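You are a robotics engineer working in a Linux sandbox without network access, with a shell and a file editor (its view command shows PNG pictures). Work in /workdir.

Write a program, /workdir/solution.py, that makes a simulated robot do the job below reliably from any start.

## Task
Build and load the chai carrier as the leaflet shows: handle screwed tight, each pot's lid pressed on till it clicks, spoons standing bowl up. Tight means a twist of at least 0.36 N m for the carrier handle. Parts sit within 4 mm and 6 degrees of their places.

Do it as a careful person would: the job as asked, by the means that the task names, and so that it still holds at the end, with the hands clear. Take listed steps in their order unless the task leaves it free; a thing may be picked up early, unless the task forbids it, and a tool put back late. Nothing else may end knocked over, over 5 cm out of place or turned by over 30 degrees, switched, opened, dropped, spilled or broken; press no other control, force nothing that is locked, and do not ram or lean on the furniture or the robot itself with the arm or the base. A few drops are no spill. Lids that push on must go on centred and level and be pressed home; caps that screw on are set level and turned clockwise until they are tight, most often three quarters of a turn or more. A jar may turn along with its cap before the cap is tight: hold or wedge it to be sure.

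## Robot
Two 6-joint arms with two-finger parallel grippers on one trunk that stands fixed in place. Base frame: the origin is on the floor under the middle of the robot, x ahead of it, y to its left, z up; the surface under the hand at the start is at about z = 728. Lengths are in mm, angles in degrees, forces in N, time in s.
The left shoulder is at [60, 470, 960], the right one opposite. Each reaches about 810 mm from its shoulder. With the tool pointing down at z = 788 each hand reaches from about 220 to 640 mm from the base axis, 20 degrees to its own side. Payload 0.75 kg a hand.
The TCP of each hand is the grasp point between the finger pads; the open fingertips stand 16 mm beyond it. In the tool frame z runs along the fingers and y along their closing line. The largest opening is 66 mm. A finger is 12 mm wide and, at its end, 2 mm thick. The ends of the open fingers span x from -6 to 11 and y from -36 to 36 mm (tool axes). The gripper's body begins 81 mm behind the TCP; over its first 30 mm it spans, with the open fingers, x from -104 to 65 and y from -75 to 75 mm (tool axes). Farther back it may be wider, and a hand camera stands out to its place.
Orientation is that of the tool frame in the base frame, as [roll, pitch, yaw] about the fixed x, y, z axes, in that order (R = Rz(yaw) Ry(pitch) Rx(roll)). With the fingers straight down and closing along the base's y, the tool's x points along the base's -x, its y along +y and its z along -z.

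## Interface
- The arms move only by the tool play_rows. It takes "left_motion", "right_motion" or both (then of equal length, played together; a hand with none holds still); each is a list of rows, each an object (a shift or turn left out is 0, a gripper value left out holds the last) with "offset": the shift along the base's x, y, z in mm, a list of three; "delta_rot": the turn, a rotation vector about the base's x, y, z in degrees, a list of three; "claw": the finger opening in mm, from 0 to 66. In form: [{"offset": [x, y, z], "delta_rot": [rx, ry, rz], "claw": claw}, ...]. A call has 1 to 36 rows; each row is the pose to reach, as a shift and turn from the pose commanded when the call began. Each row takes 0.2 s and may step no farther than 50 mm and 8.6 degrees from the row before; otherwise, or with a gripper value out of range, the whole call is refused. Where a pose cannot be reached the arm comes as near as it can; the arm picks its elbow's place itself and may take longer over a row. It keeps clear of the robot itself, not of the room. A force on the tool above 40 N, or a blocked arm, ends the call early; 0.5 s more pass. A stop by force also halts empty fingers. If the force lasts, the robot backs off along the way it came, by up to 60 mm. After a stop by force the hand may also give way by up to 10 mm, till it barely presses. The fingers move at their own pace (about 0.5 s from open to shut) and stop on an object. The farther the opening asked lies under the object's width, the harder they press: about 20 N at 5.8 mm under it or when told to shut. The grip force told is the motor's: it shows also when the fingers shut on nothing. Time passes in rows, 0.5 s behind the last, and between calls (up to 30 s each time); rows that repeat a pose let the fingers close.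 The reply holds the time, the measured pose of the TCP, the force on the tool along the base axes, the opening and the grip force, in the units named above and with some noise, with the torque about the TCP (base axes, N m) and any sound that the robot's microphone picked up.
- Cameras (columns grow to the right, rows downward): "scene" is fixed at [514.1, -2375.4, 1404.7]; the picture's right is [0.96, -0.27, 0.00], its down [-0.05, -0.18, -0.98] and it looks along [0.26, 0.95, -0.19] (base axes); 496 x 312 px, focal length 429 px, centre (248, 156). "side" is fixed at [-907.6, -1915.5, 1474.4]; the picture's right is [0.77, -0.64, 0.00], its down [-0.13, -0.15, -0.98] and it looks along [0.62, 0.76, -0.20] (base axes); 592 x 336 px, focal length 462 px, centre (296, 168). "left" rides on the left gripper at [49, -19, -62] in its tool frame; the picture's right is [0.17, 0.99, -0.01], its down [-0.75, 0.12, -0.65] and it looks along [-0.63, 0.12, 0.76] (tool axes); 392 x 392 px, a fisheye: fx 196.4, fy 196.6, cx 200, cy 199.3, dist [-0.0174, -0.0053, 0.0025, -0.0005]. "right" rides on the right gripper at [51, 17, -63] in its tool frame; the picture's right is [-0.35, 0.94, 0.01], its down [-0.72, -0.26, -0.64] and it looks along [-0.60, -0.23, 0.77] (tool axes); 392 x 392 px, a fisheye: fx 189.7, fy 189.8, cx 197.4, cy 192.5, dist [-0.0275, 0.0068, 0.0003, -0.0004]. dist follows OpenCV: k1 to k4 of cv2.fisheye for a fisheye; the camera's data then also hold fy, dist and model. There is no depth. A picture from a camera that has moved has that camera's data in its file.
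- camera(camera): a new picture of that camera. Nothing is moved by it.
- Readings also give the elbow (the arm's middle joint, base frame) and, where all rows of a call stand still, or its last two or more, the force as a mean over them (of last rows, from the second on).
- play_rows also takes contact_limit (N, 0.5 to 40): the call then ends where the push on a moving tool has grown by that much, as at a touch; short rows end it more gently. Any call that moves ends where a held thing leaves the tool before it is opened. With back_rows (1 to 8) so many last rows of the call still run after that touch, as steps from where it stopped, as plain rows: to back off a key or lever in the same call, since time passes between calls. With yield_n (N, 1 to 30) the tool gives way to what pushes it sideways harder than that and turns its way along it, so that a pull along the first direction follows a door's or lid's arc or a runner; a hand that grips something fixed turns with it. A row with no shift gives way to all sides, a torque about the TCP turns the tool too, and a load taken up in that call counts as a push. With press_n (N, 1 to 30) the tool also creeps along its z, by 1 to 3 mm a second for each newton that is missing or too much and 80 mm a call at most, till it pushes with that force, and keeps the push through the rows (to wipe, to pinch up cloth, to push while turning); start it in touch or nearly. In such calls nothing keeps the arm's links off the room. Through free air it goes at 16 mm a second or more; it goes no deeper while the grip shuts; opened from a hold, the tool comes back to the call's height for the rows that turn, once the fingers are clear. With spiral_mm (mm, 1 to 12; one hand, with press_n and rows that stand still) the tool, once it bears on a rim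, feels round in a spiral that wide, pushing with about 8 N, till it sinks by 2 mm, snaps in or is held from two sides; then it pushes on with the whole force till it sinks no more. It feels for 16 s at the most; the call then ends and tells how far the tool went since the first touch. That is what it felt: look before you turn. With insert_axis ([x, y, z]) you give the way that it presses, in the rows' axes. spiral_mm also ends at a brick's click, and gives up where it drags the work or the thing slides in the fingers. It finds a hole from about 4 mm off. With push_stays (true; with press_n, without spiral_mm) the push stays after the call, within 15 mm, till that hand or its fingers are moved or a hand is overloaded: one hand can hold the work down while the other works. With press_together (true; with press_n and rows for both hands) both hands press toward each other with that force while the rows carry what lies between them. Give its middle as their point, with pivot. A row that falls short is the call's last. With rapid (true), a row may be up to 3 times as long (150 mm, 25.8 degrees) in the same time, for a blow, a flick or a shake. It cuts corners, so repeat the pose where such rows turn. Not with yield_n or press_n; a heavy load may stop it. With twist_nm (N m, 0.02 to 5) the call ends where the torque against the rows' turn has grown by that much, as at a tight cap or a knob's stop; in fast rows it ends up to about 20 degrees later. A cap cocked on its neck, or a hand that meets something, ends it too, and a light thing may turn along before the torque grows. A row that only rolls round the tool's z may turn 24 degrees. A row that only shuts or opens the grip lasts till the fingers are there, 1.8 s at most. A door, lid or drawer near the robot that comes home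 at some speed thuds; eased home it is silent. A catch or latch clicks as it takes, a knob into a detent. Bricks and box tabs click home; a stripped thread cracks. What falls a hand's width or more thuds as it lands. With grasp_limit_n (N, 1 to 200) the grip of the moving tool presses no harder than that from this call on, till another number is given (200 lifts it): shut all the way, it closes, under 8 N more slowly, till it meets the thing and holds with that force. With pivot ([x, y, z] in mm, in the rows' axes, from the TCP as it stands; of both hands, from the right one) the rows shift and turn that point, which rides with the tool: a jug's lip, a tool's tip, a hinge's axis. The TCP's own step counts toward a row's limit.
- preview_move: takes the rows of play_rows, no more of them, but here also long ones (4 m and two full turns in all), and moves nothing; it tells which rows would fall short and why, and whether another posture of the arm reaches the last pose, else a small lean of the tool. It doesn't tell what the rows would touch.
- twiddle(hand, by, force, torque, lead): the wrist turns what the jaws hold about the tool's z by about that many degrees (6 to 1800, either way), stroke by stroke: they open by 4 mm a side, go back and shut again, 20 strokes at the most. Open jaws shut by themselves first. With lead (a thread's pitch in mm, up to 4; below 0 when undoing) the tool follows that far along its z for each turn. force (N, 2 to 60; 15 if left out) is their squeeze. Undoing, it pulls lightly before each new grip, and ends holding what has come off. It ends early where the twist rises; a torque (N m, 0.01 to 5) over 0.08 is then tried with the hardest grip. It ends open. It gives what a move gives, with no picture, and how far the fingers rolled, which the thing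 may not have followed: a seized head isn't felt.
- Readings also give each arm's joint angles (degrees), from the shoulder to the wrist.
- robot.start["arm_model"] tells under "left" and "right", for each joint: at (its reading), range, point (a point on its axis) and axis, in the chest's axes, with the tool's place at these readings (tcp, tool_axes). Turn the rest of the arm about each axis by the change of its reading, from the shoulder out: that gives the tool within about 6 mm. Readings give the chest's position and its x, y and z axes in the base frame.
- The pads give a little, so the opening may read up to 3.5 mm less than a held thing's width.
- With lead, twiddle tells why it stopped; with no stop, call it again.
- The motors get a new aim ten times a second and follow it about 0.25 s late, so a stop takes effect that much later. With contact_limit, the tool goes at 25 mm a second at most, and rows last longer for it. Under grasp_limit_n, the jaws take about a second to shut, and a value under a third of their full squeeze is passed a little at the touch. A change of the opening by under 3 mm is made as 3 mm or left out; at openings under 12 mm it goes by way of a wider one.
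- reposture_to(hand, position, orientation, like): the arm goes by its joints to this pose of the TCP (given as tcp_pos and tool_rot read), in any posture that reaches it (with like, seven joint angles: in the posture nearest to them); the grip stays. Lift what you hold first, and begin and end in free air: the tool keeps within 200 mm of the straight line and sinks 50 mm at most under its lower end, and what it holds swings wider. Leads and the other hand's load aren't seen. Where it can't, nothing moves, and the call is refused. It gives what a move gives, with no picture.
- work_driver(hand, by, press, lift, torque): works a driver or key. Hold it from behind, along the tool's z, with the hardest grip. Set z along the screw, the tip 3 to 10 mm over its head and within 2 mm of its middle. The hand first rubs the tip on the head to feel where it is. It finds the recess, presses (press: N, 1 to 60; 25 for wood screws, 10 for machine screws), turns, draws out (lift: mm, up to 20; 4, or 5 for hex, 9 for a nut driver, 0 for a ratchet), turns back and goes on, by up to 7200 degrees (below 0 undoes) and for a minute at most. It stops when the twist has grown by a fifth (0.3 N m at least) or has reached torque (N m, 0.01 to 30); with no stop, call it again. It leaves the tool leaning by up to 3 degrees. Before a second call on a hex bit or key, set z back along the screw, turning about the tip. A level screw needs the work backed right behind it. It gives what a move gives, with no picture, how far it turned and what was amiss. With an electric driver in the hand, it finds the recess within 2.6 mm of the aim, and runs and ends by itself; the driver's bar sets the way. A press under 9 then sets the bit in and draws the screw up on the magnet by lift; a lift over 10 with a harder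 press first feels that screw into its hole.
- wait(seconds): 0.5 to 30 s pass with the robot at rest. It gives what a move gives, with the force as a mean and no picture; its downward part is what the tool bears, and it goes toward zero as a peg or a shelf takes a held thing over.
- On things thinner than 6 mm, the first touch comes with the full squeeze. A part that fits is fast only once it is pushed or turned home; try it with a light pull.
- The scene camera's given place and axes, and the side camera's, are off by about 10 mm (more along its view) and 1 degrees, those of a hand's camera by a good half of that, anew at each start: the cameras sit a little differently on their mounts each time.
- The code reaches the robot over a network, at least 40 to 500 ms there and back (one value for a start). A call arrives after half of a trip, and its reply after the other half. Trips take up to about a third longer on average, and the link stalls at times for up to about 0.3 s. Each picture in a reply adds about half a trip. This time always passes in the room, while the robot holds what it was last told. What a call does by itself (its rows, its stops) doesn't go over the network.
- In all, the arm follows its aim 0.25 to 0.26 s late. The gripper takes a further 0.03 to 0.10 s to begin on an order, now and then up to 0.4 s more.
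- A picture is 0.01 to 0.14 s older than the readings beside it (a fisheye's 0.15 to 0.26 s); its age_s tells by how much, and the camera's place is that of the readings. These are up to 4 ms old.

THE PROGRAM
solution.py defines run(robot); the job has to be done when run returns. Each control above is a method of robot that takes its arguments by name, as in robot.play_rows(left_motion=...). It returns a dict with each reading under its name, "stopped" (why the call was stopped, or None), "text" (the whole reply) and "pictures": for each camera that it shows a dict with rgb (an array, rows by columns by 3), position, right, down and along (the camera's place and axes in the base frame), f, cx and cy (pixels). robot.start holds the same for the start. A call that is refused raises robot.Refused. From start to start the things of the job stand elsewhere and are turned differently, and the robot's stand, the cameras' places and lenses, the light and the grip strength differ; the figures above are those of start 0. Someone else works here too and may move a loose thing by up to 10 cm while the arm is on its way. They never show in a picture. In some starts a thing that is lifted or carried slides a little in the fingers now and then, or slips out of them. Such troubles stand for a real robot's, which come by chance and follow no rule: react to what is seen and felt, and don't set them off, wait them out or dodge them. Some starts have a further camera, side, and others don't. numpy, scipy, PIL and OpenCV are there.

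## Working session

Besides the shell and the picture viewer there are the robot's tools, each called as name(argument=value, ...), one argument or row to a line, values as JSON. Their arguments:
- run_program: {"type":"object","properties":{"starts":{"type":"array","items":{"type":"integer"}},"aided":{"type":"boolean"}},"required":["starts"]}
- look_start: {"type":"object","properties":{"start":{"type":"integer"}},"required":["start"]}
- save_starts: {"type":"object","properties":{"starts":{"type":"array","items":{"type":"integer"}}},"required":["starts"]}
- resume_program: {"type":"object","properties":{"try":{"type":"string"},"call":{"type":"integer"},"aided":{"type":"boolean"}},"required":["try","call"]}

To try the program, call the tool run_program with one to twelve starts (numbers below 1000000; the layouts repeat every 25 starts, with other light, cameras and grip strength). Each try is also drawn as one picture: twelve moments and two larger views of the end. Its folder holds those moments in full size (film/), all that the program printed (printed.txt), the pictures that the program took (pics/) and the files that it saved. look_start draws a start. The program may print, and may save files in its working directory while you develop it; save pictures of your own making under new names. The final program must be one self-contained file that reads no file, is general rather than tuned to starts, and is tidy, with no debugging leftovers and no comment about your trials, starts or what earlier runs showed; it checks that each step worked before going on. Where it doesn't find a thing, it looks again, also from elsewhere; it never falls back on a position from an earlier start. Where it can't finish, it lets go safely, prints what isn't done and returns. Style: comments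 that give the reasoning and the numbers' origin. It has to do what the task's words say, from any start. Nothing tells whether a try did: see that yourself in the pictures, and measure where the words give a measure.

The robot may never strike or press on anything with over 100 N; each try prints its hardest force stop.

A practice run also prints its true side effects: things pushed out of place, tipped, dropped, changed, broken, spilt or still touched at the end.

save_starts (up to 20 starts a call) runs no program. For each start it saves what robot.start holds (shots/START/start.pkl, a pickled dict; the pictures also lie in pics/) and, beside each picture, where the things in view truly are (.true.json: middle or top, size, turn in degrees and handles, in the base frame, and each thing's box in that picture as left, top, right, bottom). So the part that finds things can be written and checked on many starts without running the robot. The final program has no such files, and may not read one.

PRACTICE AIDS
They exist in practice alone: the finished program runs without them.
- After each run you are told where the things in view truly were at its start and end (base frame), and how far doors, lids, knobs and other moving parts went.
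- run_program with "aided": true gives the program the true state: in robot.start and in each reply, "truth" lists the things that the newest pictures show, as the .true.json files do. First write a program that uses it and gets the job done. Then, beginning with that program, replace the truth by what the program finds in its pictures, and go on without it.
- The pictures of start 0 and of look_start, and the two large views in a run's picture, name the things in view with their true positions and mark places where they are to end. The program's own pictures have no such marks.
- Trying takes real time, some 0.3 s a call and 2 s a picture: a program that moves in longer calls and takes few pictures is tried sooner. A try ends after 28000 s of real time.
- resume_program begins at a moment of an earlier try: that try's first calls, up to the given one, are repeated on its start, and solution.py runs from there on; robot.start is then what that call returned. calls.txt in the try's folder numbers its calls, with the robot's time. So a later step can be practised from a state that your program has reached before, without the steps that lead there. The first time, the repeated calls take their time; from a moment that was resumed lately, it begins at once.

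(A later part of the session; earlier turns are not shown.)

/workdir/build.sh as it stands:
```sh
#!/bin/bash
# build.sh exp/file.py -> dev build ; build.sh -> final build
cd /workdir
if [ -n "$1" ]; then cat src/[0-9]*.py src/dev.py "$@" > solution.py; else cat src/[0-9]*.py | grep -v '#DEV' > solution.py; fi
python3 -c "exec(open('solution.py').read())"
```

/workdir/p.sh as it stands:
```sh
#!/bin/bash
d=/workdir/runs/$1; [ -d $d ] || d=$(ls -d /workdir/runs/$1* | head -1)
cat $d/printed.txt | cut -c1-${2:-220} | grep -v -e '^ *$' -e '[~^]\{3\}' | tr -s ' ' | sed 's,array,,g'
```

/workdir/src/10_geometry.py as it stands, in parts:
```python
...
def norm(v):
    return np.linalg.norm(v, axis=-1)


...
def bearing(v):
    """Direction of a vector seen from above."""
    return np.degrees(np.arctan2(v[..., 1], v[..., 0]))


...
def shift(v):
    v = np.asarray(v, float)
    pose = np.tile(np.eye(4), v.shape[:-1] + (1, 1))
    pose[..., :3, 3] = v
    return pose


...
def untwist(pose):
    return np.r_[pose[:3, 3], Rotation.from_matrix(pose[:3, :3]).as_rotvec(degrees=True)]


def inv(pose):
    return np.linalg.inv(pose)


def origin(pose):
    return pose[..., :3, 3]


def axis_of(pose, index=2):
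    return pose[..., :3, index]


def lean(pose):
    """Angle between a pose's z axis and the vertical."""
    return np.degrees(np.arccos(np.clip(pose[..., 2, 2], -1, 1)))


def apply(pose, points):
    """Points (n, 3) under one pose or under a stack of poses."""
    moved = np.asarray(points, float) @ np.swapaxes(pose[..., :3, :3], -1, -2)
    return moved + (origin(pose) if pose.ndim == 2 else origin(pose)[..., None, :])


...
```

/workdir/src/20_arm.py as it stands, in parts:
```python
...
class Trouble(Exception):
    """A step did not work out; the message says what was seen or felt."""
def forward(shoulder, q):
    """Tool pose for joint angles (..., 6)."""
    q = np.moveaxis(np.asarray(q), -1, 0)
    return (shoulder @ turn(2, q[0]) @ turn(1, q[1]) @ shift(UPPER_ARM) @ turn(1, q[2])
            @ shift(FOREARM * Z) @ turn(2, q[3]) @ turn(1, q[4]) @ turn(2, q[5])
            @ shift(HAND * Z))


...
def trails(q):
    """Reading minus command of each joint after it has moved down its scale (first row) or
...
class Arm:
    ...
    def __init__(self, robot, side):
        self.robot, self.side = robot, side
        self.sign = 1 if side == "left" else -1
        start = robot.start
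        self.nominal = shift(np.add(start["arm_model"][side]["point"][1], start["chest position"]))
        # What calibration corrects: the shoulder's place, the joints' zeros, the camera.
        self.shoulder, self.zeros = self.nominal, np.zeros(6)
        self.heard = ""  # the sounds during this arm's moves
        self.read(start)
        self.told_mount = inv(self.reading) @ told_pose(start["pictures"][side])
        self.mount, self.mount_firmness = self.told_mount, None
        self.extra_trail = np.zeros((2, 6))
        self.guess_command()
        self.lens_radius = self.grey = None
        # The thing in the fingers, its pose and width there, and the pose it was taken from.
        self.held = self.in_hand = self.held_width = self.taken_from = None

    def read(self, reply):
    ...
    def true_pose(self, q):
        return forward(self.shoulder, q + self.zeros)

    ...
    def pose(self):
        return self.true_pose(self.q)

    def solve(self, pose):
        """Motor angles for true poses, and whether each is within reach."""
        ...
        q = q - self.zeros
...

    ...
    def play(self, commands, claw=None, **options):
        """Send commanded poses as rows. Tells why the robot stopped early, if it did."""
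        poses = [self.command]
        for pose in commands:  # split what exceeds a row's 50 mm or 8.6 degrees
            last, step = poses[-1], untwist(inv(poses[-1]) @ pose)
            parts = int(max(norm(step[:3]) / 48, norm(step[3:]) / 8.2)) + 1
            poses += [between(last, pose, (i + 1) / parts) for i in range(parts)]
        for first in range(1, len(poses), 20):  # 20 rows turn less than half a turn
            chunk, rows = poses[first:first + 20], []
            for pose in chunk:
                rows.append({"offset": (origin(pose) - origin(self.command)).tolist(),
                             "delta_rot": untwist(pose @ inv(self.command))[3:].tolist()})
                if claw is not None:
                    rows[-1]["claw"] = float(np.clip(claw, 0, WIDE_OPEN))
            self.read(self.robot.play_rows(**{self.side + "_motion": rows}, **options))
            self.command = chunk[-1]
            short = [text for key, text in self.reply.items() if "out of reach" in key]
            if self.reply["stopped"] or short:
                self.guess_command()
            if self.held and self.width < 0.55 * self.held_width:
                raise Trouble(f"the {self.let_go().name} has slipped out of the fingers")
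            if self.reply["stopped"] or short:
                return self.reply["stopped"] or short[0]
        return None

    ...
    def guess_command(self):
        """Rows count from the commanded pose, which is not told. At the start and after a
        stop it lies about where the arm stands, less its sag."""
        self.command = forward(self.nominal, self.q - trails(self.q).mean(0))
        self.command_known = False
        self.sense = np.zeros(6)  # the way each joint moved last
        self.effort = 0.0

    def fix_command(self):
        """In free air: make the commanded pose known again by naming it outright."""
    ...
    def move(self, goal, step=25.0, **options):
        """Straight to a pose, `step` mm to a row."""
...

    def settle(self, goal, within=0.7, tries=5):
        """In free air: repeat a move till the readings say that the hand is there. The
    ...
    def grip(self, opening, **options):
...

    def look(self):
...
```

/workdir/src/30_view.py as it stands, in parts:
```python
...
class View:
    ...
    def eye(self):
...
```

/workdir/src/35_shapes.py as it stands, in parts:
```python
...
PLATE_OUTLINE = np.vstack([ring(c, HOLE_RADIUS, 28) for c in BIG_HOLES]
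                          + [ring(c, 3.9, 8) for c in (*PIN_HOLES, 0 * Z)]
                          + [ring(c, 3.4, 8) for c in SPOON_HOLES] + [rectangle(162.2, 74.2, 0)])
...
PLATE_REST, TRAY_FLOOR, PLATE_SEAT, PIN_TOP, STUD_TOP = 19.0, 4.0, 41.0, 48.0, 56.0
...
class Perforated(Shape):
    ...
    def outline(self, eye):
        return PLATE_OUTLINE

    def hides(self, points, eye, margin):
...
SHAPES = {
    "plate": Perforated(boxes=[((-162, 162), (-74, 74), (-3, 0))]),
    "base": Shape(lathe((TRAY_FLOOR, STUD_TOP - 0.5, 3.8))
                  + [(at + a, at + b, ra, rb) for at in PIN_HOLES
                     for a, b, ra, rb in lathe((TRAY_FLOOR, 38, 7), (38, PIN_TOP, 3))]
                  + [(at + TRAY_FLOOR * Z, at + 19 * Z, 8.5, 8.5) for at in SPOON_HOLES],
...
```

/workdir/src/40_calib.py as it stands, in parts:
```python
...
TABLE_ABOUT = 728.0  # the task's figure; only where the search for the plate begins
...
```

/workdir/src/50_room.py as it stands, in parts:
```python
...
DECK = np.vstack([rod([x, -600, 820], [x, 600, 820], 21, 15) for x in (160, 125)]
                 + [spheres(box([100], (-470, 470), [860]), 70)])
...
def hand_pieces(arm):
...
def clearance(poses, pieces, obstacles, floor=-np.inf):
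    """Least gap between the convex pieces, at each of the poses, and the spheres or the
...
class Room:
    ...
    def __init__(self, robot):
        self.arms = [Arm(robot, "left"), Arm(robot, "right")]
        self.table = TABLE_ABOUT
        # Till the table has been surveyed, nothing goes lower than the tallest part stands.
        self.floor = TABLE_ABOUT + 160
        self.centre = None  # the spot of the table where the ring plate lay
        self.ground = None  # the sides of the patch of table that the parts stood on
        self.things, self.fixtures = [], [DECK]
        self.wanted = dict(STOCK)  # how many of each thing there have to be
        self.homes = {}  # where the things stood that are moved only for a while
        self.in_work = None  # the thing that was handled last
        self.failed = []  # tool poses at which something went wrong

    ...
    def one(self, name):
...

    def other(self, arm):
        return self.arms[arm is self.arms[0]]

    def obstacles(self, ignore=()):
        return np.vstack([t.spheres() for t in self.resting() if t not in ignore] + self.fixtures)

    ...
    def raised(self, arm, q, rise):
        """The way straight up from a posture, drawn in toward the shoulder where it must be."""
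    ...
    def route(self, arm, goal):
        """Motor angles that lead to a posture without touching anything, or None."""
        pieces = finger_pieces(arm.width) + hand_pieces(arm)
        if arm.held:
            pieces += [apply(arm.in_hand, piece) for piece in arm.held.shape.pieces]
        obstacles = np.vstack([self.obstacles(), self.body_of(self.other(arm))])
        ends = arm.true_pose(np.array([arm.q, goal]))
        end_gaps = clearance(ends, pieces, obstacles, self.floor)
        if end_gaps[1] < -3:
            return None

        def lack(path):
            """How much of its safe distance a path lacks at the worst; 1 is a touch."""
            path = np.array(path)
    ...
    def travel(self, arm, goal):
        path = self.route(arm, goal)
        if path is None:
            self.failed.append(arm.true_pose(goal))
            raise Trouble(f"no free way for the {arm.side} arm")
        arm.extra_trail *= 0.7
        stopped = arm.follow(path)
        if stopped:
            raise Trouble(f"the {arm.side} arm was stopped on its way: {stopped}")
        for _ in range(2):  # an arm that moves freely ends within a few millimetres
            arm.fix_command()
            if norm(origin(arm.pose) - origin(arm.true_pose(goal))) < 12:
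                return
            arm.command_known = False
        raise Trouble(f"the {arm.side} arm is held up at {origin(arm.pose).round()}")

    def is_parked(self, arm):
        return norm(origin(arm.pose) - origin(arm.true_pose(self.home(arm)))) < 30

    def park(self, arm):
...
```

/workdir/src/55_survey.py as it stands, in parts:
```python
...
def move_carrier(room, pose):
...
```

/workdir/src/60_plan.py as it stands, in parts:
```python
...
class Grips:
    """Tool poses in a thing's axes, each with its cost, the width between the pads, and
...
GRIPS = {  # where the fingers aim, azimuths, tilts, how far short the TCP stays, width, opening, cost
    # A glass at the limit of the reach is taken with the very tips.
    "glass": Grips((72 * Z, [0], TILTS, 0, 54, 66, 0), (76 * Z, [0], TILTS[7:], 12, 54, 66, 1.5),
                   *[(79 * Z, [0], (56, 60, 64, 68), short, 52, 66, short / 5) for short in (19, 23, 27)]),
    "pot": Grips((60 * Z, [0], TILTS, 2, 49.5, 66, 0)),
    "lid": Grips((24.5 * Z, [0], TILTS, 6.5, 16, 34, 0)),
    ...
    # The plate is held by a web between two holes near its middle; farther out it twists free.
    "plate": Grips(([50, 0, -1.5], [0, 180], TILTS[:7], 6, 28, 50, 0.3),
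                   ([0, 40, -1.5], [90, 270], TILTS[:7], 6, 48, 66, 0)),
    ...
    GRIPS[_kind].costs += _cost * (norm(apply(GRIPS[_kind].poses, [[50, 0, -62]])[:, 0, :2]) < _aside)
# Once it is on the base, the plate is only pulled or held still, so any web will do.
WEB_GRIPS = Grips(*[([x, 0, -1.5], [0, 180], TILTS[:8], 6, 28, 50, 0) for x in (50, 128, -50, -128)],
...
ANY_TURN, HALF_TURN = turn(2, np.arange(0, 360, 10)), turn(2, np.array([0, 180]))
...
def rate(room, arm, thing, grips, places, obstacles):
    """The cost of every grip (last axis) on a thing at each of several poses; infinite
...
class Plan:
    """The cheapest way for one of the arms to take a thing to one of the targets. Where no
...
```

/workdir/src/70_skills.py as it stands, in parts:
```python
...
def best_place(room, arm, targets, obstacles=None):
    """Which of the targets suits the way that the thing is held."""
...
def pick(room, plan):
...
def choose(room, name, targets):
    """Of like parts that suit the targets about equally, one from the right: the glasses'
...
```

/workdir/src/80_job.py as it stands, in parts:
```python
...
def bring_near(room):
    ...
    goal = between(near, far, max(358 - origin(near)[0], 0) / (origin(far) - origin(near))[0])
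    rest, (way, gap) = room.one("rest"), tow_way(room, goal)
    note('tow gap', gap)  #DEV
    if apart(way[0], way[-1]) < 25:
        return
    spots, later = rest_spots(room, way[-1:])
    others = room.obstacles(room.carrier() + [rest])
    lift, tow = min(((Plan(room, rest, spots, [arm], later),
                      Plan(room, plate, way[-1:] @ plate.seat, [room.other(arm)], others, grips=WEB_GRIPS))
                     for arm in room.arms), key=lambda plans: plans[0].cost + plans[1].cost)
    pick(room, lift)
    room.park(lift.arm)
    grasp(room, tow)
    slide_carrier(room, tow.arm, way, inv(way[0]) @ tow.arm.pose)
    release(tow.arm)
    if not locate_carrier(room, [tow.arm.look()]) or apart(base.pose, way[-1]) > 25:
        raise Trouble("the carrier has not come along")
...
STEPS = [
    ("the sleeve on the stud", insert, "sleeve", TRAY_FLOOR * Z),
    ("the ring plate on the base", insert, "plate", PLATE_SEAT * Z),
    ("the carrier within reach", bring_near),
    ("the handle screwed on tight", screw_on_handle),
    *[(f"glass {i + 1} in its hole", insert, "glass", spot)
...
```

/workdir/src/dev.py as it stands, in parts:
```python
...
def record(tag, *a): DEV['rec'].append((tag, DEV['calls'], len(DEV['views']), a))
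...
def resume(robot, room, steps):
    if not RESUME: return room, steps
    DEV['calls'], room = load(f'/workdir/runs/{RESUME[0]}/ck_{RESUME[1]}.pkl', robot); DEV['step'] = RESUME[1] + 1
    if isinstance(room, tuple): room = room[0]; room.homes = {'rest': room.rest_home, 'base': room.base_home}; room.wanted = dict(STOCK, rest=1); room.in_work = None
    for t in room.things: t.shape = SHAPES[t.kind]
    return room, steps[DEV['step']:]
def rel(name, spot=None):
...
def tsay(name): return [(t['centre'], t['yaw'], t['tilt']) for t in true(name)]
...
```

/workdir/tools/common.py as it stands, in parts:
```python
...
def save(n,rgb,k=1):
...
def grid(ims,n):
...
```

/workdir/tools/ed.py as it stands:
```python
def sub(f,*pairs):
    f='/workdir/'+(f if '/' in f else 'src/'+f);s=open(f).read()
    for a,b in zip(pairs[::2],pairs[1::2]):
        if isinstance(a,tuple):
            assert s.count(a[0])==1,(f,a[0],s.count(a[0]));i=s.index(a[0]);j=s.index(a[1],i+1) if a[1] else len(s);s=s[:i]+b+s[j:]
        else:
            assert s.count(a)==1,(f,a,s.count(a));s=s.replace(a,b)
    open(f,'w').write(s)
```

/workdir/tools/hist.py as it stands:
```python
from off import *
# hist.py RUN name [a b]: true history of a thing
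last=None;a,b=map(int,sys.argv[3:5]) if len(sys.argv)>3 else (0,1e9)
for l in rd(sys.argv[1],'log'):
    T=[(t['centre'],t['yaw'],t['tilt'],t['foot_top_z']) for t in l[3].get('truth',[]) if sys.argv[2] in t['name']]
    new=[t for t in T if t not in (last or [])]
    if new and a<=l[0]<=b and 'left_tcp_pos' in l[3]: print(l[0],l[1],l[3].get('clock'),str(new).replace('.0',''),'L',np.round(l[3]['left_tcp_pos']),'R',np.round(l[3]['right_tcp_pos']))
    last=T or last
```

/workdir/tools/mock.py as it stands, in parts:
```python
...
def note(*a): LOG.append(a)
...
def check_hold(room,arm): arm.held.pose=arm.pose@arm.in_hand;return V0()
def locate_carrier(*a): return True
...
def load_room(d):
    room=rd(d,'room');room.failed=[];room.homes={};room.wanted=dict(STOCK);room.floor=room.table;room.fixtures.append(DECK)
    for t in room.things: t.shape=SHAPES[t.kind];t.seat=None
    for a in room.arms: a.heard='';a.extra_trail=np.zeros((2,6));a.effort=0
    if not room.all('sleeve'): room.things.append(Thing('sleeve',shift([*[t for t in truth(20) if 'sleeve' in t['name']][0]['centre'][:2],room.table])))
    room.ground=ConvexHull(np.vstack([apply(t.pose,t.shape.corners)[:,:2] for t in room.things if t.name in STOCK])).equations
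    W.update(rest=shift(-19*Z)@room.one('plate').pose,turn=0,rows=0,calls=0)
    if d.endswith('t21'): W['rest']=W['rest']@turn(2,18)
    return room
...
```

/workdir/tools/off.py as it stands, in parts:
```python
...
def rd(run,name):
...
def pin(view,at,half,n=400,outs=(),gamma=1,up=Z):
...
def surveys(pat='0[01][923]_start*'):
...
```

View /workdir/view/a.png

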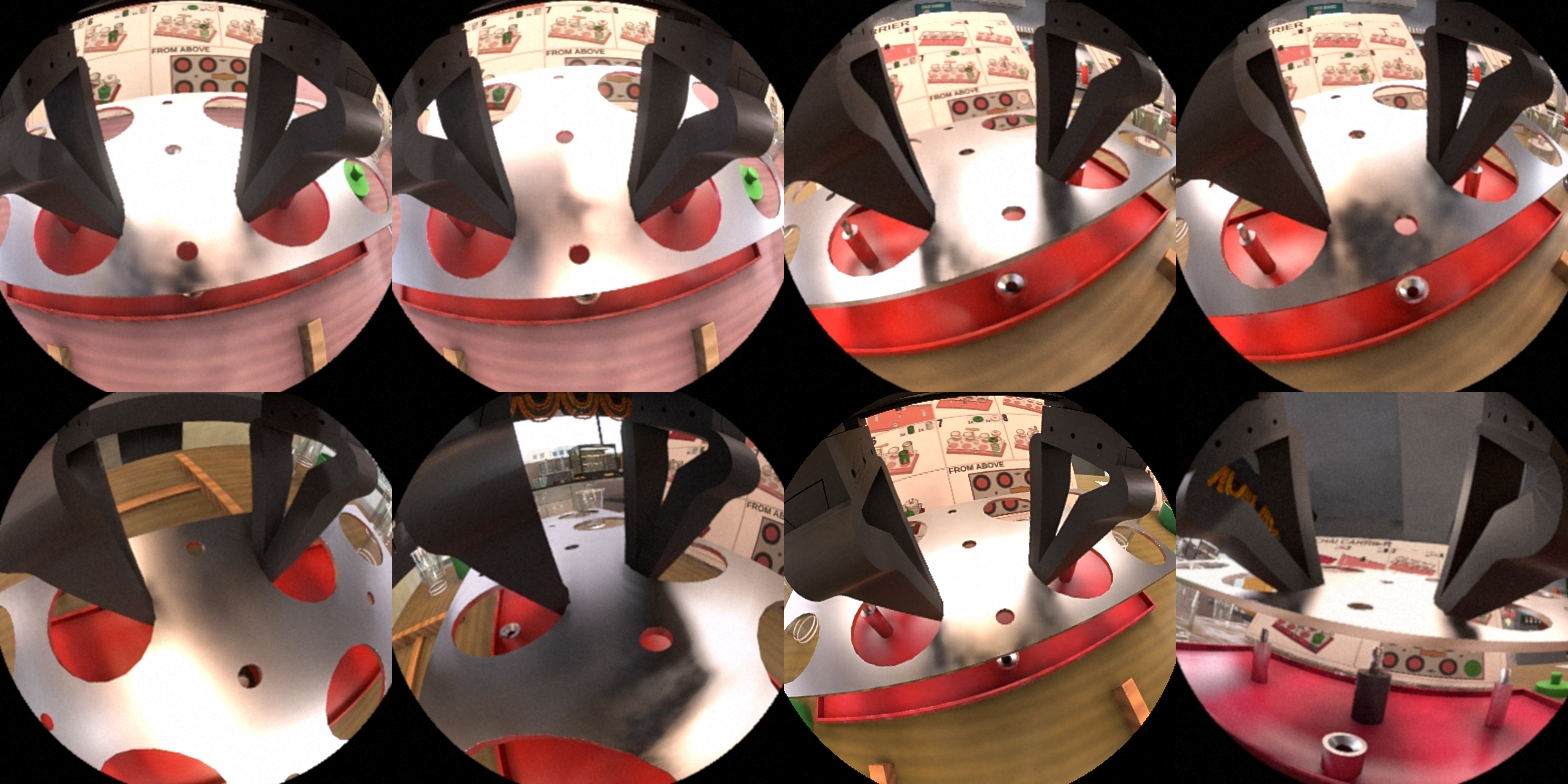

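```bash
cd /workdir; for r in 02 03; do python3 tools/st.py $r plate; done 2>&1 | grep -e '|' | cut -c1-150 | head -18; cd tools; cat > x.py <<'EOF'
from off import *
ims=[]
V=rd('039_start8','views');v=V[55];im=v.rgb[::-1,::-1];ims.append(cv2.resize(im[284-25:284+25,249-25:249+25],(400,400),interpolation=cv2.INTER_CUBIC))
V=rd('039_start13','views');v=V[49];im=v.rgb[::-1,::-1];ims.append(cv2.resize(im[285-50:285+50,197-50:197+50],(400,400),interpolation=cv2.INTER_CUBIC))
room=rd('039_start13','ck_1')[1];b=room.one('base');ims.append(pin(V[45],apply(b.pose,40*Z),30))
save('a',grid(ims,3))
EOF
python3 x.py; sed -n '/^class Fit/,$p' ../src/30_view.py
```

```text
  [224/81] plate left True 0.89 0.14 0.0  | [-2.2 -0.4 1.1] -6.1 T  0., -1., 27.0, 10 I 1.88 1.88 0.62 
  [123/46] plate left True 1.11 14.0 14.0  | [-0.3 0. 2. ] -11.2 T 0.9, 1.1, 38.0, 1 I 1.81 1.85 0.64 
  [111/42] plate left True 1.6 14.0 14.0  | [-0.7 0.2 1.9] -11. T -0.2, 1. , 39.0, 0 I 1.81 1.81 0.77 
  [122/46] plate left True 0.91 14.0 14.0  | [0.3 0. 4. ] -2.7 -14.3 T -0.1, 1. , 34.0, 4 I 1.84 1.81 0.66 
  [126/47] plate right True 1.75 28.0 28.0  | [1.9 0.9 5.3] -0.6 -13.8 T -1. , 0.1, 38.0, 1 I 1.9 1.9 0.71 
  [132/46] plate left True 1.32 21.0 21.0  | [0.3 1.3 1.5] -8.3 T 1., 1., 38.0, 1 I 1.89 1.91 0.66 
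  [105/42] plate left True 1.2 21.0 21.0  | [-0.2 1.8 3.4] -5.4 T -1., -0., 39.0, 0 I 1.77 1.79 0.7 
  [109/42] plate right True 1.56 21.0 21.0  | [1.7 1.3 7.4] -10.9 T -0., 0., 37.0, 1 I 1.96 1.96 0.7 
  [122/46] plate left True 0.75 7.0 7.0  | [-0.8 0.7 1.2] -2.2 -14.4 T 0.2, 1. , 36.0, 2 I 1.96 1.96 0.63 
  [128/46] plate left True 2.25 42.0 42.0  | [0.9 0.4 3.4] -8.8 T  -1.3, -10. , 35.0, 22 I 0.38 0.41 0.89 
  [110/42] plate right True 0.75 7.0 7.0  | [ 0.2 -0. 2.8] -0.4 -6.3 T -0.1, -1. , 19.0, 27 I 1.94 1.93 0.67 
  [145/59] plate right True 0.64 0.0 0.0  | [-0.3 -0.8 2.7] -0.5 -5.1 F -5.4, 2.2, 29.0, 22 | [-0.4 -0.4 2.6] -3.1 -8.1 T -3.8, -1.6, 27.0, 23 I 0.3 0
  [111/42] plate right True 1.27 14.0 14.0  | [-0.4 0.4 3.7] -4.1 F -6.9, 3.1, 34.0, 18
  [288/108] plate right True 1.85 14.01 14.0  | [0.2 0.3 2.6] -0.6 -14.7 T -1., 1., 33.0, 5 I 1.97 1.95 0.72 
class Fit:
    """The pose at which a thing's outline lies on the edges in some views.

    outline(eye) gives the outline in the thing's own axes as seen from there. `slack` is
    how far the pose may plausibly be off the guess, along and about the axes of `about`.
    `share` tells how much of the visible outline found an edge within a pixel."""

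    def __init__(self, outline, guess, views, slack, reaches=(6, 4, 3, 2, 2), screens=(), about=None):
        offset = np.eye(4) if about is None else inv(about) @ guess
        root = np.array([untwist(n) for n in offset @ NUDGES[1:] @ inv(offset)]) / 0.01 / np.maximum(slack, 0.01)
        prior = root @ root.T
        self.pose = guess
        for reach in reaches:
            slopes, misses, weights, seen = [], [], [], []
            for view in views:
                local = outline(apply(inv(self.pose), view.eye))
                points = placed(self.pose, local)
                found, normal, weight, visible = view.find_edges(points, reach)
                for screen in screens:
                    visible = visible & ~screen.hides(points[:, :3], view.eye)
                nudged = self.pose @ NUDGES
                miss = ((view.project(apply(nudged, local[:, :3])) - found) * normal).sum(-1)
                slopes.append((miss[1:] - miss[0]).T / 0.01)
                misses.append(miss[0])
                weights.append(weight * visible)
                seen.append(visible)
            slope, miss, weight, seen = map(np.concatenate, (slopes, misses, weights, seen))
            drift, step = untwist(inv(guess) @ self.pose), np.zeros(6)
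            for scale in np.array([1, 0.6, 0.4, 0.3, 0.3]) * reach:
                # Neighbouring points err together, so each counts as good to 1 px only.
                trust = weight / (1 + ((miss + slope @ step) / scale)**2)**2
                self.firmness = slope.T @ (slope * trust[:, None])
                step = -np.linalg.solve(self.firmness + prior, slope.T @ (trust * miss) + prior @ drift)
            self.pose = self.pose @ twist(step)
        self.count, self.in_view = int(seen.sum()), seen.mean()
        self.share = float(weight @ (np.abs(miss + slope @ step) < 1)) / max(self.count, 1)
        self.doubt = np.sqrt(np.diag(np.linalg.inv(self.firmness + prior)))


NUDGES = np.array([twist(v) for v in np.vstack([np.zeros(6), 0.01 * np.eye(6)])])


def level_grid(x_range, y_range, cell):
    xs, ys = np.meshgrid(np.arange(*x_range, cell), np.arange(*y_range, cell), indexing="ij")
    return np.dstack([xs, ys, 0 * xs]).astype(float)


def edge_field(tone, clear, sigma=1.0, floor=0.03):
    """Edge direction at each pixel as (cos, sin) of twice its angle, scaled by a strength
    that saturates at 1, so that dark-on-light and light-on-dark count alike."""
    tone = blur(tone, sigma)
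    d0, d1 = np.gradient(tone, axis=(0, 1))
    a, b, c = (d0 * d0).sum(2), (d1 * d1).sum(2), (d0 * d1).sum(2)
    clear = cv2.erode(np.uint8(clear), np.ones((3, 3)))
    return np.float32(np.dstack([a - b, 2 * c]) * (clear / (a + b + floor**2))[..., None])


def circle_score(field, radius):
    """How much of a circle of that radius (cells) about each cell lies on edges along it."""
    span = np.arange(-int(radius) - 3, int(radius) + 4)
    i, j = np.meshgrid(span, span, indexing="ij")
    band = np.exp(-0.5 * (np.hypot(i, j) - radius)**2)
    angle = 2 * np.arctan2(j, i)
    return sum(cv2.filter2D(field[..., k], -1, np.float32(band * wave(angle) / band.sum()),
                            borderType=cv2.BORDER_CONSTANT) for k, wave in enumerate((np.cos, np.sin)))
```

View /workdir/view/a.png

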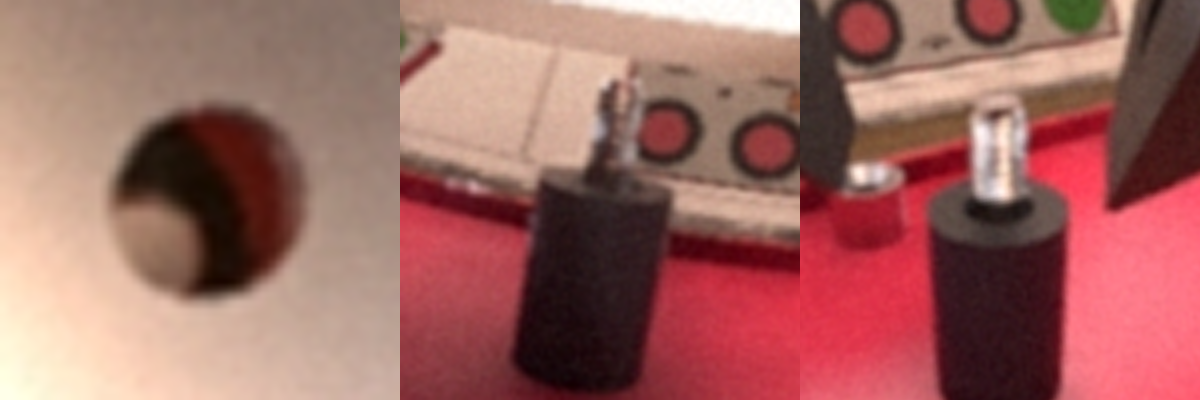

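```bash
cd /workdir; grep -h MOVED runs/*/printed.txt | awk -F'hands' '{split($2,a,/[][, ]+/); m=(a[2]<a[3]?a[2]:a[3]); if (m>95) print}' | cut -c1-130 | sort -u | head -20; sed -n '1,/^class Fit/p' src/30_view.py | grep -n -A9 "def tone_at\|def cover"; ./p.sh 039_start8 150 | grep -B22 'does not keep still'; cd tools; python3 hist.py 039_start8 'glass' 688 708
```

```text
[1020/179] !!MOVED carrier base [361.0, 36.0, 751.0] [348.0, 69.0, 751.0] 0 hands [424, 111]
[1020/179] !!MOVED cutting glass [312.0, -5.0, 775.0] [318.0, 124.0, 770.0] 0 hands [372, 134]
[1020/179] !!MOVED cutting glass [312.0, -5.0, 775.0] [334.0, 202.0, 770.0] 0 hands [315, 207]
[1020/179] !!MOVED cutting glass [312.0, -5.0, 775.0] [397.0, 110.0, 770.0] 0 hands [381, 150]
[1020/179] !!MOVED cutting glass [312.0, -5.0, 775.0] [412.0, 187.0, 770.0] 0 hands [326, 217]
[1020/179] !!MOVED ring plate [362.0, 35.0, 763.0] [349.0, 68.0, 763.0] 0 hands [418, 102]
[1020/179] !!MOVED spacer sleeve [361.0, 37.0, 745.0] [349.0, 70.0, 745.0] 0 hands [427, 116]
[1020/179] !!MOVED stirring spoon [307.0, 43.0, 788.0] [406.0, 54.0, 788.0] 5 hands [417, 117]
[1020/179] !!MOVED white pot lid [386.0, -96.0, 802.0] [366.0, -65.0, 802.0] 0 hands [514, 97]
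[1020/179] !!MOVED white sugar pot [386.0, -96.0, 763.0] [366.0, -65.0, 763.0] 0 hands [531, 116]
[1021/179] !!MOVED carrier base [348.0, 69.0, 751.0] [329.0, 93.0, 751.0] 0 hands [406, 108]
[1021/179] !!MOVED cutting glass [296.0, 32.0, 775.0] [302.0, 149.0, 770.0] 0 hands [356, 131]
[1021/179] !!MOVED cutting glass [296.0, 32.0, 775.0] [323.0, 226.0, 770.0] 0 hands [301, 205]
[1021/179] !!MOVED cutting glass [296.0, 32.0, 775.0] [381.0, 131.0, 770.0] 0 hands [364, 148]
[1021/179] !!MOVED cutting glass [296.0, 32.0, 775.0] [399.0, 207.0, 770.0] 0 hands [312, 215]
[1021/179] !!MOVED ring plate [349.0, 68.0, 763.0] [330.0, 92.0, 763.0] 0 hands [400, 99]
[1021/179] !!MOVED spacer sleeve [349.0, 70.0, 745.0] [330.0, 93.0, 745.0] 0 hands [410, 113]
[1021/179] !!MOVED stirring spoon [295.0, 80.0, 788.0] [387.0, 74.0, 788.0] 6 hands [399, 115]
[1021/179] !!MOVED white pot lid [366.0, -65.0, 802.0] [340.0, -42.0, 802.0] 0 hands [494, 96]
[1021/179] !!MOVED white sugar pot [366.0, -65.0, 763.0] [340.0, -42.0, 763.0] 0 hands [511, 114]
88:    def cover(self, corners, margin=2):
89-        """Mask of the pixels that a convex body with these corners hides."""
90-        a, b = np.triu_indices(len(corners), 1)  # straight edges bulge in a fisheye
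91-        pixels = self.project(np.vstack([corners, (corners[a] + corners[b]) / 2]))
92-        mask = np.zeros(self.rgb.shape[:2], np.uint8)
93-        hull = cv2.convexHull(np.int32(pixels.round()))
94-        cv2.fillConvexPoly(mask, hull, 1)
95-        return cv2.polylines(mask, [hull], True, 1, 2 * margin) if margin else mask
96-
97-    def sees(self, points):
--
135:    def tone_at(self, points):
136-        """The tone at points of the room, and whether they are in clear view."""
137-        pixels = self.project(points)
138-        return sample(self.tone, pixels), sample(self.clear, pixels)
139-
140-
141-def ring(centre, radius, count, kind=STEP):
142-    """Outline of a level circle. An outline has a row (point, tangent, kind) per point."""
143-    out = heading(np.arange(count) * 360 / count)
144-    return np.c_[centre + radius * out, np.cross(Z, out), np.full(count, kind)]
[668/142] carrier 0.85 226 [ 0.2 0.3 1. -0.1 0. -0.1]
[673/142] over [1. 2.5 0.6]
[674/142] enter 1.0 [ 1.4 2.3 -11.8] [ 1.6 -1.7 3.9]
[680/142] down True [-0. -0.2 0.7] [(([-49.5, 39.2]), 5.0, 1)]
[683/143] carrier 0.86 262 [-0.2 -0.1 1. -0.1 0. -0. ]
[683/143] INSPECT glass 1.82 2.06 0.61 [ 0.5 -0.9 -0.2] 0.81 [(([-49.3, 40.2]), 5.0, 0)]
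[683/143] CHECKPOINT 7 clock 1153.9
[683/143] PLAN glass left True 0.5 13.99 14.0 [ 1.6 -1.9 71.4] [312.6 -28.3 734. ]
[686/144] seen glass 2.25 [-0.3 0.2 0.5 -0. 0. -0.2]
[693/144] at [ 1.2 -0.9 4.6 0.1 0.9 0.1]
[694/144] width 51.0 [ 2.3 -1.5 4.4 0.1 1.2 0.5]
[696/145] hold glass 0.84 67 [ 1. 0.5 -0.3 0. 0. 0. ] 51.0
[699/146] hold glass 0.77 67 [0. 0.2 0.2 0. 0. 0. ] 51.0
[699/146] carrier 0.83 231 [-0.7 0.2 1. -0.1 -0.2 0.1]
[701/147] hold glass 0.75 67 [-0. 0. -0. 0. 0. 0.] 51.0
[701/147] carrier 0.85 224 [ 0.3 0.1 0.7 -0.1 -0.2 0. ]
[703/148] hold glass 0.75 67 [0. 0. 0. 0. 0. 0.] 51.0
[703/148] carrier 0.84 229 [-0.1 0. 0.6 -0.2 -0.2 -0. ]
[705/149] hold glass 0.78 67 [-0. -0. -0. 0. 0. 0.] 51.0
[705/149] carrier 0.86 227 [-0. 0. 0.6 -0.2 -0.2 -0. ]
[707/150] hold glass 0.77 67 [-0. 0. -0. 0. 0. 0.] 51.0
[707/150] carrier 0.86 227 [ 0. 0. 0.6 -0.2 -0.2 0. ]
Trouble with glass 4 in its hole: the glass does not keep still in the fingers.
694 play_rows 1171.7 [([265, 259, 774], -6, 0, [731, 817])] L [270. 265. 801.] R [ 358. -403. 1014.]
695 play_rows 1173.7 [([266, 258, 823], -6, 0, [781, 866])] L [271. 264. 850.] R [ 358. -403. 1014.]
697 play_rows 1178.7 [([320, 81, 872], -88, 4, [827, 918])] L [328.  89. 898.] R [ 358. -403. 1015.]
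698 play_rows 1181.6 [([309, -20, 820], -137, 1, [776, 864])] L [316. -14. 846.] R [ 358. -403. 1015.]
700 play_rows 1183.5 [([310, -19, 819], -137, 1, [776, 863])] L [317. -13. 845.] R [ 358. -403. 1015.]
702 play_rows 1185.3 [([311, -20, 820], -137, 1, [777, 864])] L [318. -14. 846.] R [ 358. -403. 1015.]
708 play_rows 1194.4 [([314, 140, 904], -54, 4, [858, 949])] L [320. 149. 930.] R [ 358. -403. 1015.]
```

```bash
cd /workdir/tools; cat > x.py <<'EOF'
from off import *
R=rd('039_start8','rec');L={l[0]:l for l in rd('039_start8','log')}
for tag,c,nv,a in R:
    if tag=='follow' and a[0]=='left' and (c in range(684,712) or (c%12==0 and 480<c<800)):
        side,q0,path,q1,aim,sense,known,r,held=a
        print(c,len(path),'err',(q1-path[-1]).round(1),'trail',(q1-aim).round(1)[:3],sense[:3],known,r)
print([ (c,l[1]) for c,l in L.items() if l[1]=='reposture_to'])
EOF
python3 x.py
```

```text
672 1 err [ 0.1  0.5  0.3  0.6 -0.3  0.4] trail [-0.4  3.9 -0. ] [ 1. -1.  1.] True None
685 17 err [-0.2  1.5 -0.9  0.4  0.4 -0.2] trail [ 0.1  1.8 -1. ] [-1.  1.  1.] True None
687 1 err [ 0.2  0.5 -0.7 -0.3  0.5  0.1] trail [-0.1  3.2 -0.8] [ 1. -1.  1.] True None
688 1 err [-0.   0.5 -0.7  0.2  0.4  0.2] trail [ 0.2  3.5 -1. ] [-1. -1.  1.] True None
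689 1 err [-0.1  0.5 -0.1 -0.3 -0.2  0.1] trail [ 0.1  3.4 -0.6] [-1. -1.  1.] True None
690 1 err [-0.   0.5 -0.2  0.2  0.3  0. ] trail [-0.3  3.4 -0.7] [ 1. -1.  1.] True None
691 5 err [ 0.1  1.5 -0.2 -0.2  0.1 -0.2] trail [-0.1  1.9 -0.9] [1. 1. 1.] True None
692 1 err [ 0.2  0.8 -0.1  0.2 -0.2 -0. ] trail [-0.1  3.9 -0.7] [ 1. -1.  1.] True None
693 1 err [-0.1  0.8 -0.1 -0.1  0.1 -0. ] trail [ 0.1  3.9 -0.7] [-1. -1.  1.] True None
695 6 err [ 0.   0.7 -0.3 -0.1 -0.2  0.3] trail [0.1 3.6 0.6] [-1. -1. -1.] True None
698 24 err [-0.6 -0.2  2.5  1.6 -2.  -1.5] trail [-0.4  0.2  2. ] [-1.  1.  1.] True None
700 3 err [-0.3  0.   2.2  1.3 -1.9 -1.1] trail [-0.5  0.3  3. ] [ 1.  1. -1.] True None
702 3 err [-0.3  0.   1.9  1.3 -1.8 -1. ] trail [-0.5  0.4  2.8] [ 1.  1. -1.] True None
704 3 err [-0.3  0.1  1.9  1.3 -1.8 -1. ] trail [-0.5  0.4  2.7] [ 1.  1. -1.] True None
706 3 err [-0.3  0.1  1.9  1.3 -1.8 -1. ] trail [-0.5  0.4  2.7] [ 1.  1. -1.] True None
710 25 err [ 0.1  1.5 -1.   0.   0.6 -0.3] trail [-0.   1.7 -1. ] [1. 1. 1.] True None
720 12 err [-1.3  0.7  0.7  1.4 -1.2 -1.4] trail [-1.2  2.   0.7] [-1. -1.  1.] True None
732 1 err [-0.2  0.9 -0.6  0.2  0.7 -0.2] trail [-0.3  4.  -0.8] [ 1. -1.  1.] True None
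756 5 err [ 0.3  0.2 -0.1 -1.5 -0.1  1.3] trail [ 0.5  3.5 -0.3] [-1. -1.  1.] True None
780 1 err [-0.1  0.1 -0.6 -0.   0.4 -0.2] trail [ 0.1  3.7 -1.2] [-1. -1.  1.] True None
[(1, 'reposture_to'), (2, 'reposture_to'), (137, 'reposture_to'), (914, 'reposture_to'), (944, 'reposture_to')]
```

```bash
cd /workdir/tools; cat > dr.py <<'EOF'
from off import *
for run in sys.argv[1].split(','):
  R=rd(run,'rec')
  for S in ('left','right'):
    o=[]
    for tag,c,nv,a in R:
        if tag=='follow' and a[0]==S and len(a[2])>8:
            side,q0,path,q1,aim,sense,known,r,held=a
            e=untwist(inv(forward(np.eye(4),aim))@forward(np.eye(4),q1-np.choose(sense>0,trails(q1))))
            o.append(f'{c}:{norm(e[:3]):.0f}/{norm(e[3:]):.1f}')
    print(run,S,*o[::int(sys.argv[2])])
EOF
python3 dr.py 039_start8 1; python3 dr.py 039_start10,039_start23 4
```

```text
039_start8 left 4:1/0.1 6:2/0.2 8:1/0.4 11:2/0.5 13:2/0.3 15:1/0.1 17:2/0.5 19:1/0.1 21:1/0.2 23:1/0.3 25:3/0.3 67:4/0.3 69:1/0.3 71:1/0.2 73:1/0.1 75:3/0.2 204:6/1.6 206:7/1.4 208:8/1.3 210:6/1.3 271:10/1.3 273:12/1.8 275:9/1.6 277:8/1.4 279:8/1.5 289:8/1.5 318:8/1.4 321:9/1.1 327:6/1.2 341:8/0.9 358:8/1.2 365:7/1.2 393:6/1.4 593:7/1.5 649:9/1.6 663:9/1.4 685:6/0.8 698:8/1.4 710:5/1.1 716:9/1.6 720:7/1.4 722:7/1.1 724:8/1.3 728:9/1.4 741:6/1.5 759:8/1.0 769:9/1.5 785:8/1.0 796:7/1.2 819:7/1.0 845:8/1.1 861:9/1.5 1027:9/1.1 1041:6/1.1 1048:7/1.4 1062:10/1.7 1065:10/1.7 1070:9/1.3 1086:6/1.4 1100:7/1.4 1108:7/1.3
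039_start8 right 3:2/0.2 26:4/0.2 29:1/0.4 31:1/0.3 34:2/0.4 36:1/0.3 38:1/0.2 40:1/0.4 42:1/0.2 44:2/0.3 46:2/0.2 48:3/0.2 50:2/0.1 52:2/0.3 54:1/0.2 56:2/0.2 88:2/0.5 97:1/0.2 105:4/0.7 114:1/0.6 122:5/0.7 135:18/2.0 136:4/0.2 144:2/0.5 145:2/0.3 147:2/0.3 149:1/0.4 151:2/0.2 154:3/0.3 163:4/0.6 165:6/0.6 168:2/0.3 176:3/0.3 177:2/0.4 179:3/0.3 181:1/0.3 183:1/0.1 185:2/0.3 187:1/0.2 189:1/0.3 191:1/0.2 193:2/0.5 222:5/0.1 232:4/0.9 234:6/0.5 243:2/0.2 244:2/0.3 246:4/0.3 248:3/0.2 250:1/0.3 254:2/0.2 256:1/0.5 258:2/0.2 260:1/0.2 268:1/0.3 292:4/0.3 299:5/0.6 309:3/0.3 316:4/0.3 322:2/0.4 324:3/0.3 344:2/0.3 350:4/1.6 356:2/0.2 367:1/0.3 376:1/0.5 390:3/0.3 405:1/0.2 427:3/0.5 447:2/0.4 469:3/0.4 490:4/0.4 510:3/0.4 532:5/0.4 554:4/0.4 576:2/0.3 595:2/0.5 604:3/0.3 621:1/0.3 629:3/0.3 647:3/0.6 717:2/0.3 719:3/0.5 822:3/0.4 830:2/0.3 843:2/0.2 864:2/0.3 877:4/0.3 893:2/0.4 900:5/0.3 908:6/0.3 909:3/0.1 919:3/0.1 932:3/0.3 938:1/0.4 939:5/0.9 949:3/0.4 958:2/0.3 982:2/0.5 992:1/0.3 1024:3/0.3 1051:4/0.4 1053:9/0.7 1059:1/0.3 1071:2/0.3 1075:2/0.3 1077:8/0.6 1082:5/0.7 1084:1/0.3
039_start10 left 4:2/0.2 13:1/0.2 21:1/0.3 69:2/0.4 83:1/0.4 132:5/0.7 166:4/0.3 245:5/0.2 325:4/0.6 425:1/0.4 479:4/1.0 533:2/0.2 580:2/0.3 680:3/0.3 702:2/0.4 760:2/0.3 773:9/1.1
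039_start10 right 3:1/0.4 34:3/0.5 42:1/0.3 50:2/0.2 66:1/0.2 150:2/0.3 188:2/0.3 394:3/0.2 586:2/0.4 597:2/0.5 643:3/0.1 714:1/0.4 792:2/0.4
039_start23 left 4:1/0.3 13:1/0.2 21:1/0.2 69:1/0.2 85:1/0.3 157:1/0.4 392:0/0.2 493:2/0.2 538:3/0.4 602:2/0.4 768:3/0.6 821:2/0.4
039_start23 right 3:1/0.4 34:1/0.1 42:2/0.2 50:2/0.4 64:2/0.2 119:6/0.8 143:0/0.1 187:4/0.7 253:3/0.5 335:4/0.6 404:2/0.2 572:1/0.2 633:2/0.8 678:2/0.5 720:3/0.3 785:2/0.3 798:1/0.3 826:9/0.8
```

```bash
cd /workdir/tools; cat > e.py <<'EOF'
from ed import sub
sub('20_arm.py',
'''            if self.reply["stopped"] or short:
                self.guess_command()
            if self.held''','''            for arm in (self, self.partner) if self.reply["stopped"] or short else ():
                arm.guess_command()
            if self.held''',
'''        self.robot, self.side = robot, side
''','''        self.robot, self.side, self.partner = robot, side, None
''',
'''stop it lies about where''','''stop of either arm it lies about where''')
sub('50_room.py',
'''        self.table = TABLE_ABOUT
''','''        self.arms[1].partner, self.arms[0].partner = self.arms
        self.table = TABLE_ABOUT
''',
('    def other(self, arm):','    def obstacles'),'',
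('        for _ in range(2):  # an arm that moves freely','    def is_parked'),
'''        miss = untwist(inv(arm.true_pose(goal)) @ arm.pose)
        arm.command_known &= norm(miss[:3]) < 6 and norm(miss[3:]) < 1  # what friction can explain
        arm.fix_command()
        if norm(origin(arm.pose) - origin(arm.true_pose(goal))) > 14:
            raise Trouble(f"the {arm.side} arm is held up at {origin(arm.pose).round()}")

''')
sub('60_plan.py',
'''# Once it is on the base, the plate''','''# The camera has to look down through the plate's middle hole, to see the stud.
_eyes = apply(GRIPS["plate"].poses, [[50, 0, -62]])[:, 0]
GRIPS["plate"].costs += (norm(_eyes[:, :2]) / np.maximum(_eyes[:, 2], 1) / 0.45)**2
# Once it is on the base, the plate''')
EOF
python3 e.py; cd ..; sed -i 's/room\.other(arm)/arm.partner/g; s/self\.other(arm)/arm.partner/g' src/[0-9]*.py; grep -n "\.other(" src/* tools/mock.py; sed -i "s/for a in room.arms: a.heard='';/for a in room.arms: a.partner=room.arms[a is room.arms[0]];a.heard='';/" tools/mock.py; sed -i "s/    for t in room.things: t.shape = SHAPES\[t.kind\]$/&\n    room.arms[1].partner, room.arms[0].partner = room.arms/" src/dev.py
cd tools; cat > x.py <<'EOF'
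__name__='x';exec(open('mock.py').read())
for d in surveys():
    room=load_room(d);room.one('sleeve').seat=shift(4*Z);b=room.one('base');move_carrier(room,b.pose)
    p=Plan(room,room.one('plate'),b.pose@shift(41*Z)@HALF_TURN);e=origin(p.grip@p.arm.told_mount)
    print(d.split('start')[1],p.arm.side[0],round(p.cost,1),round(180-lean(p.grip)),origin(inv(b.pose)@p.target@p.grip)[:2].round(),round(np.degrees(np.arctan2(norm(e[:2]),e[2]))),end=' | ')
EOF
python3 x.py
```

```text
0 r 3.5 28 [55.  0.] 29 | 1 r 1.8 21 [ -0. -44.] 15 | 2 l 0.9 7 [ -0. -43.] 13 | 3 l 1.3 14 [ -0. -44.] 13 | 4 l 2.8 21 [-54.   0.] 23 | 5 l 1.9 21 [ -0. -44.] 17 | 6 l 2.6 14 [-54.  -0.] 18 | 7 r 0.7 7 [ -0. -43.] 7 | 8 r 1.5 14 [  0. -44.] 14 | 9 r 2.5 21 [54. -0.] 20 | 10 l 0.8 7 [ -0. -43.] 8 | 11 l 2.1 21 [ -0. -44.] 22 | 12 l 3.1 21 [-54.  -0.] 21 | 13 l 96.9 35 [ -0. -41.] 76 | 14 r 3.3 21 [ -0. -44.] 16 | 15 l 2.1 14 [-54.  -0.] 21 | 16 l 0.9 7 [ -0. -43.] 10 | 17 l 1.8 14 [  0. -44.] 15 | 18 r 2.0 21 [ -0. -44.] 19 | 19 l 1.0 7 [  0. -43.] 7 | 20 r 1.2 14 [  0. -44.] 20 | 21 r 3.6 21 [54.  0.] 24 | 22 r 2.1 21 [ -0. -44.] 19 | 23 r 1.0 7 [ -0. -43.] 13 | 24 r 3.7 28 [55. -0.] 33 | 
```

```bash
cd /workdir/tools; cat > x.py <<'EOF'
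__name__='x';exec(open('mock.py').read())
for d in ('039_start13',):
    room=rd(d,'ck_1')[1];b=room.one('base');pl=room.one('plate')
    for t in room.things: t.shape=SHAPES[t.kind]
    for arm in room.arms:
      for pt,az,w in (([0,-40,-1.5],90,66),([-50*arm.sign,0,-1.5],90-90*arm.sign,50)):
        for t in (28,31,35,38,42,46,50):
            G=Grips((pt,[az],[t],6,48,w,0));i=apply(G.poses,[[50,0,-62]])[:,0,2].argmax()
            a=rate(room,arm,pl,G,pl.pose[None],room.obstacles([pl]))[0,i];c=rate(room,arm,pl,G,(b.pose@shift(41*Z))[None],room.obstacles([pl]))[0,i]
            P=np.array([pl.pose@G.poses[i],pl.pose@G.poses[i]@shift(-48*Z)])
            if c<99: print(arm.side,pt,t,round(a,1),round(c,1),clearance(P,hand_pieces(arm),DECK),clearance(P,hand_pieces(arm),room.obstacles([pl]),room.table))
EOF
python3 x.py
```

```text
left [0, -40, -1.5] 31 0.8 1.5 [13.26 12.53] [13.26 12.53]
left [0, -40, -1.5] 35 inf 0.9 [12.71  1.21] [12.71  1.21]
left [0, -40, -1.5] 38 inf 0.7 [19.16 -7.57] [19.69 -7.57]
left [0, -40, -1.5] 42 inf 0.6 [ 26.99 -19.3 ] [ 16.09 -19.3 ]
left [0, -40, -1.5] 46 inf 0.6 [ 30.   -12.89] [  6.19 -12.89]
left [0, -40, -1.5] 50 inf 0.7 [21.87 -6.88] [-3.66 -6.88]
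```

```bash
cd /workdir/tools; cat > e.py <<'EOF'
from ed import sub
sub('60_plan.py',('    "plate": Grips(([50, 0','    "rest"'),
'''    "plate": Grips(([50, 0, -1.5], [0, 180], np.arange(0, 43, 2), 6, 28, 50, 0.3),
                   ([0, 40, -1.5], [90, 270], np.arange(0, 43, 2), 6, 48, 66, 0)),
''')
sub('35_shapes.py','''        return PLATE_OUTLINE
''','''        away = norm(PLATE_OUTLINE[:, :3] - eye)
        return PLATE_OUTLINE[away < max(10 * eye[2], away.min() + 15)]  # seen edge on, its holes would fit any line
''')
EOF
python3 e.py; cd ..; cat > exp/plate.py <<'EOF'
def fit_plate(room):
    base, plate = room.one("base"), room.one("plate")
    seats = shift(PLATE_SEAT * Z) @ HALF_TURN
    plan = Plan(room, plate, base.pose @ seats)
    arm, views = plan.arm, []
    room.park(arm.partner); arm.grip(plan.opening)
    for rise in (85, 35):
        room.travel(arm, room.raised(arm, arm.solve(plan.target @ plan.grip)[0], rise)[-1])
        views.append(arm.look())
    old = base.pose
    for vs in (views[:1], views[1:], views):
        base.pose = old
        locate_carrier(room, vs, STUD_TOP * Z); note('PRE', origin(base.pose), bearing(axis_of(base.pose, 0)), tsay('base'))
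    record('pre', [v.index for v in views], base.pose)
    pick(room, plan)
    seat = inv(base.pose) @ best_place(room, arm, base.pose @ seats)
    for _ in range(2):
        room.travel(arm, arm.solve(base.pose @ shift(32 * Z) @ seat @ inv(arm.in_hand))[0])
        v = check_hold(room, arm); record('peep', v.index, plate.pose, base.pose)
    goal = base.pose @ seat @ inv(arm.in_hand)
    for h in (26, 22):
        arm.settle(shift(h * Z) @ goal, within=0.6)
        v = check_hold(room, arm); record('peep', v.index, plate.pose, base.pose)
        note('PEEP', untwist(inv(base.pose @ seat) @ plate.pose), rel('ring plate'))
    for h in (17, 13, 8, 4, 0):
        arm.move(shift(h * Z) @ goal, step=2.5)
        v = check_hold(room, arm); record('peep', v.index, plate.pose, base.pose)
        note('PEEP', h, (origin(arm.pose) - origin(goal))[2], untwist(inv(base.pose @ seat) @ plate.pose), rel('ring plate'))
        if lean(plate.pose) > 9: break
    raise SystemExit
STEPS[1] = ('plate', fit_plate)
EOF
./build.sh exp/plate.py
```

```text
(no output)
```

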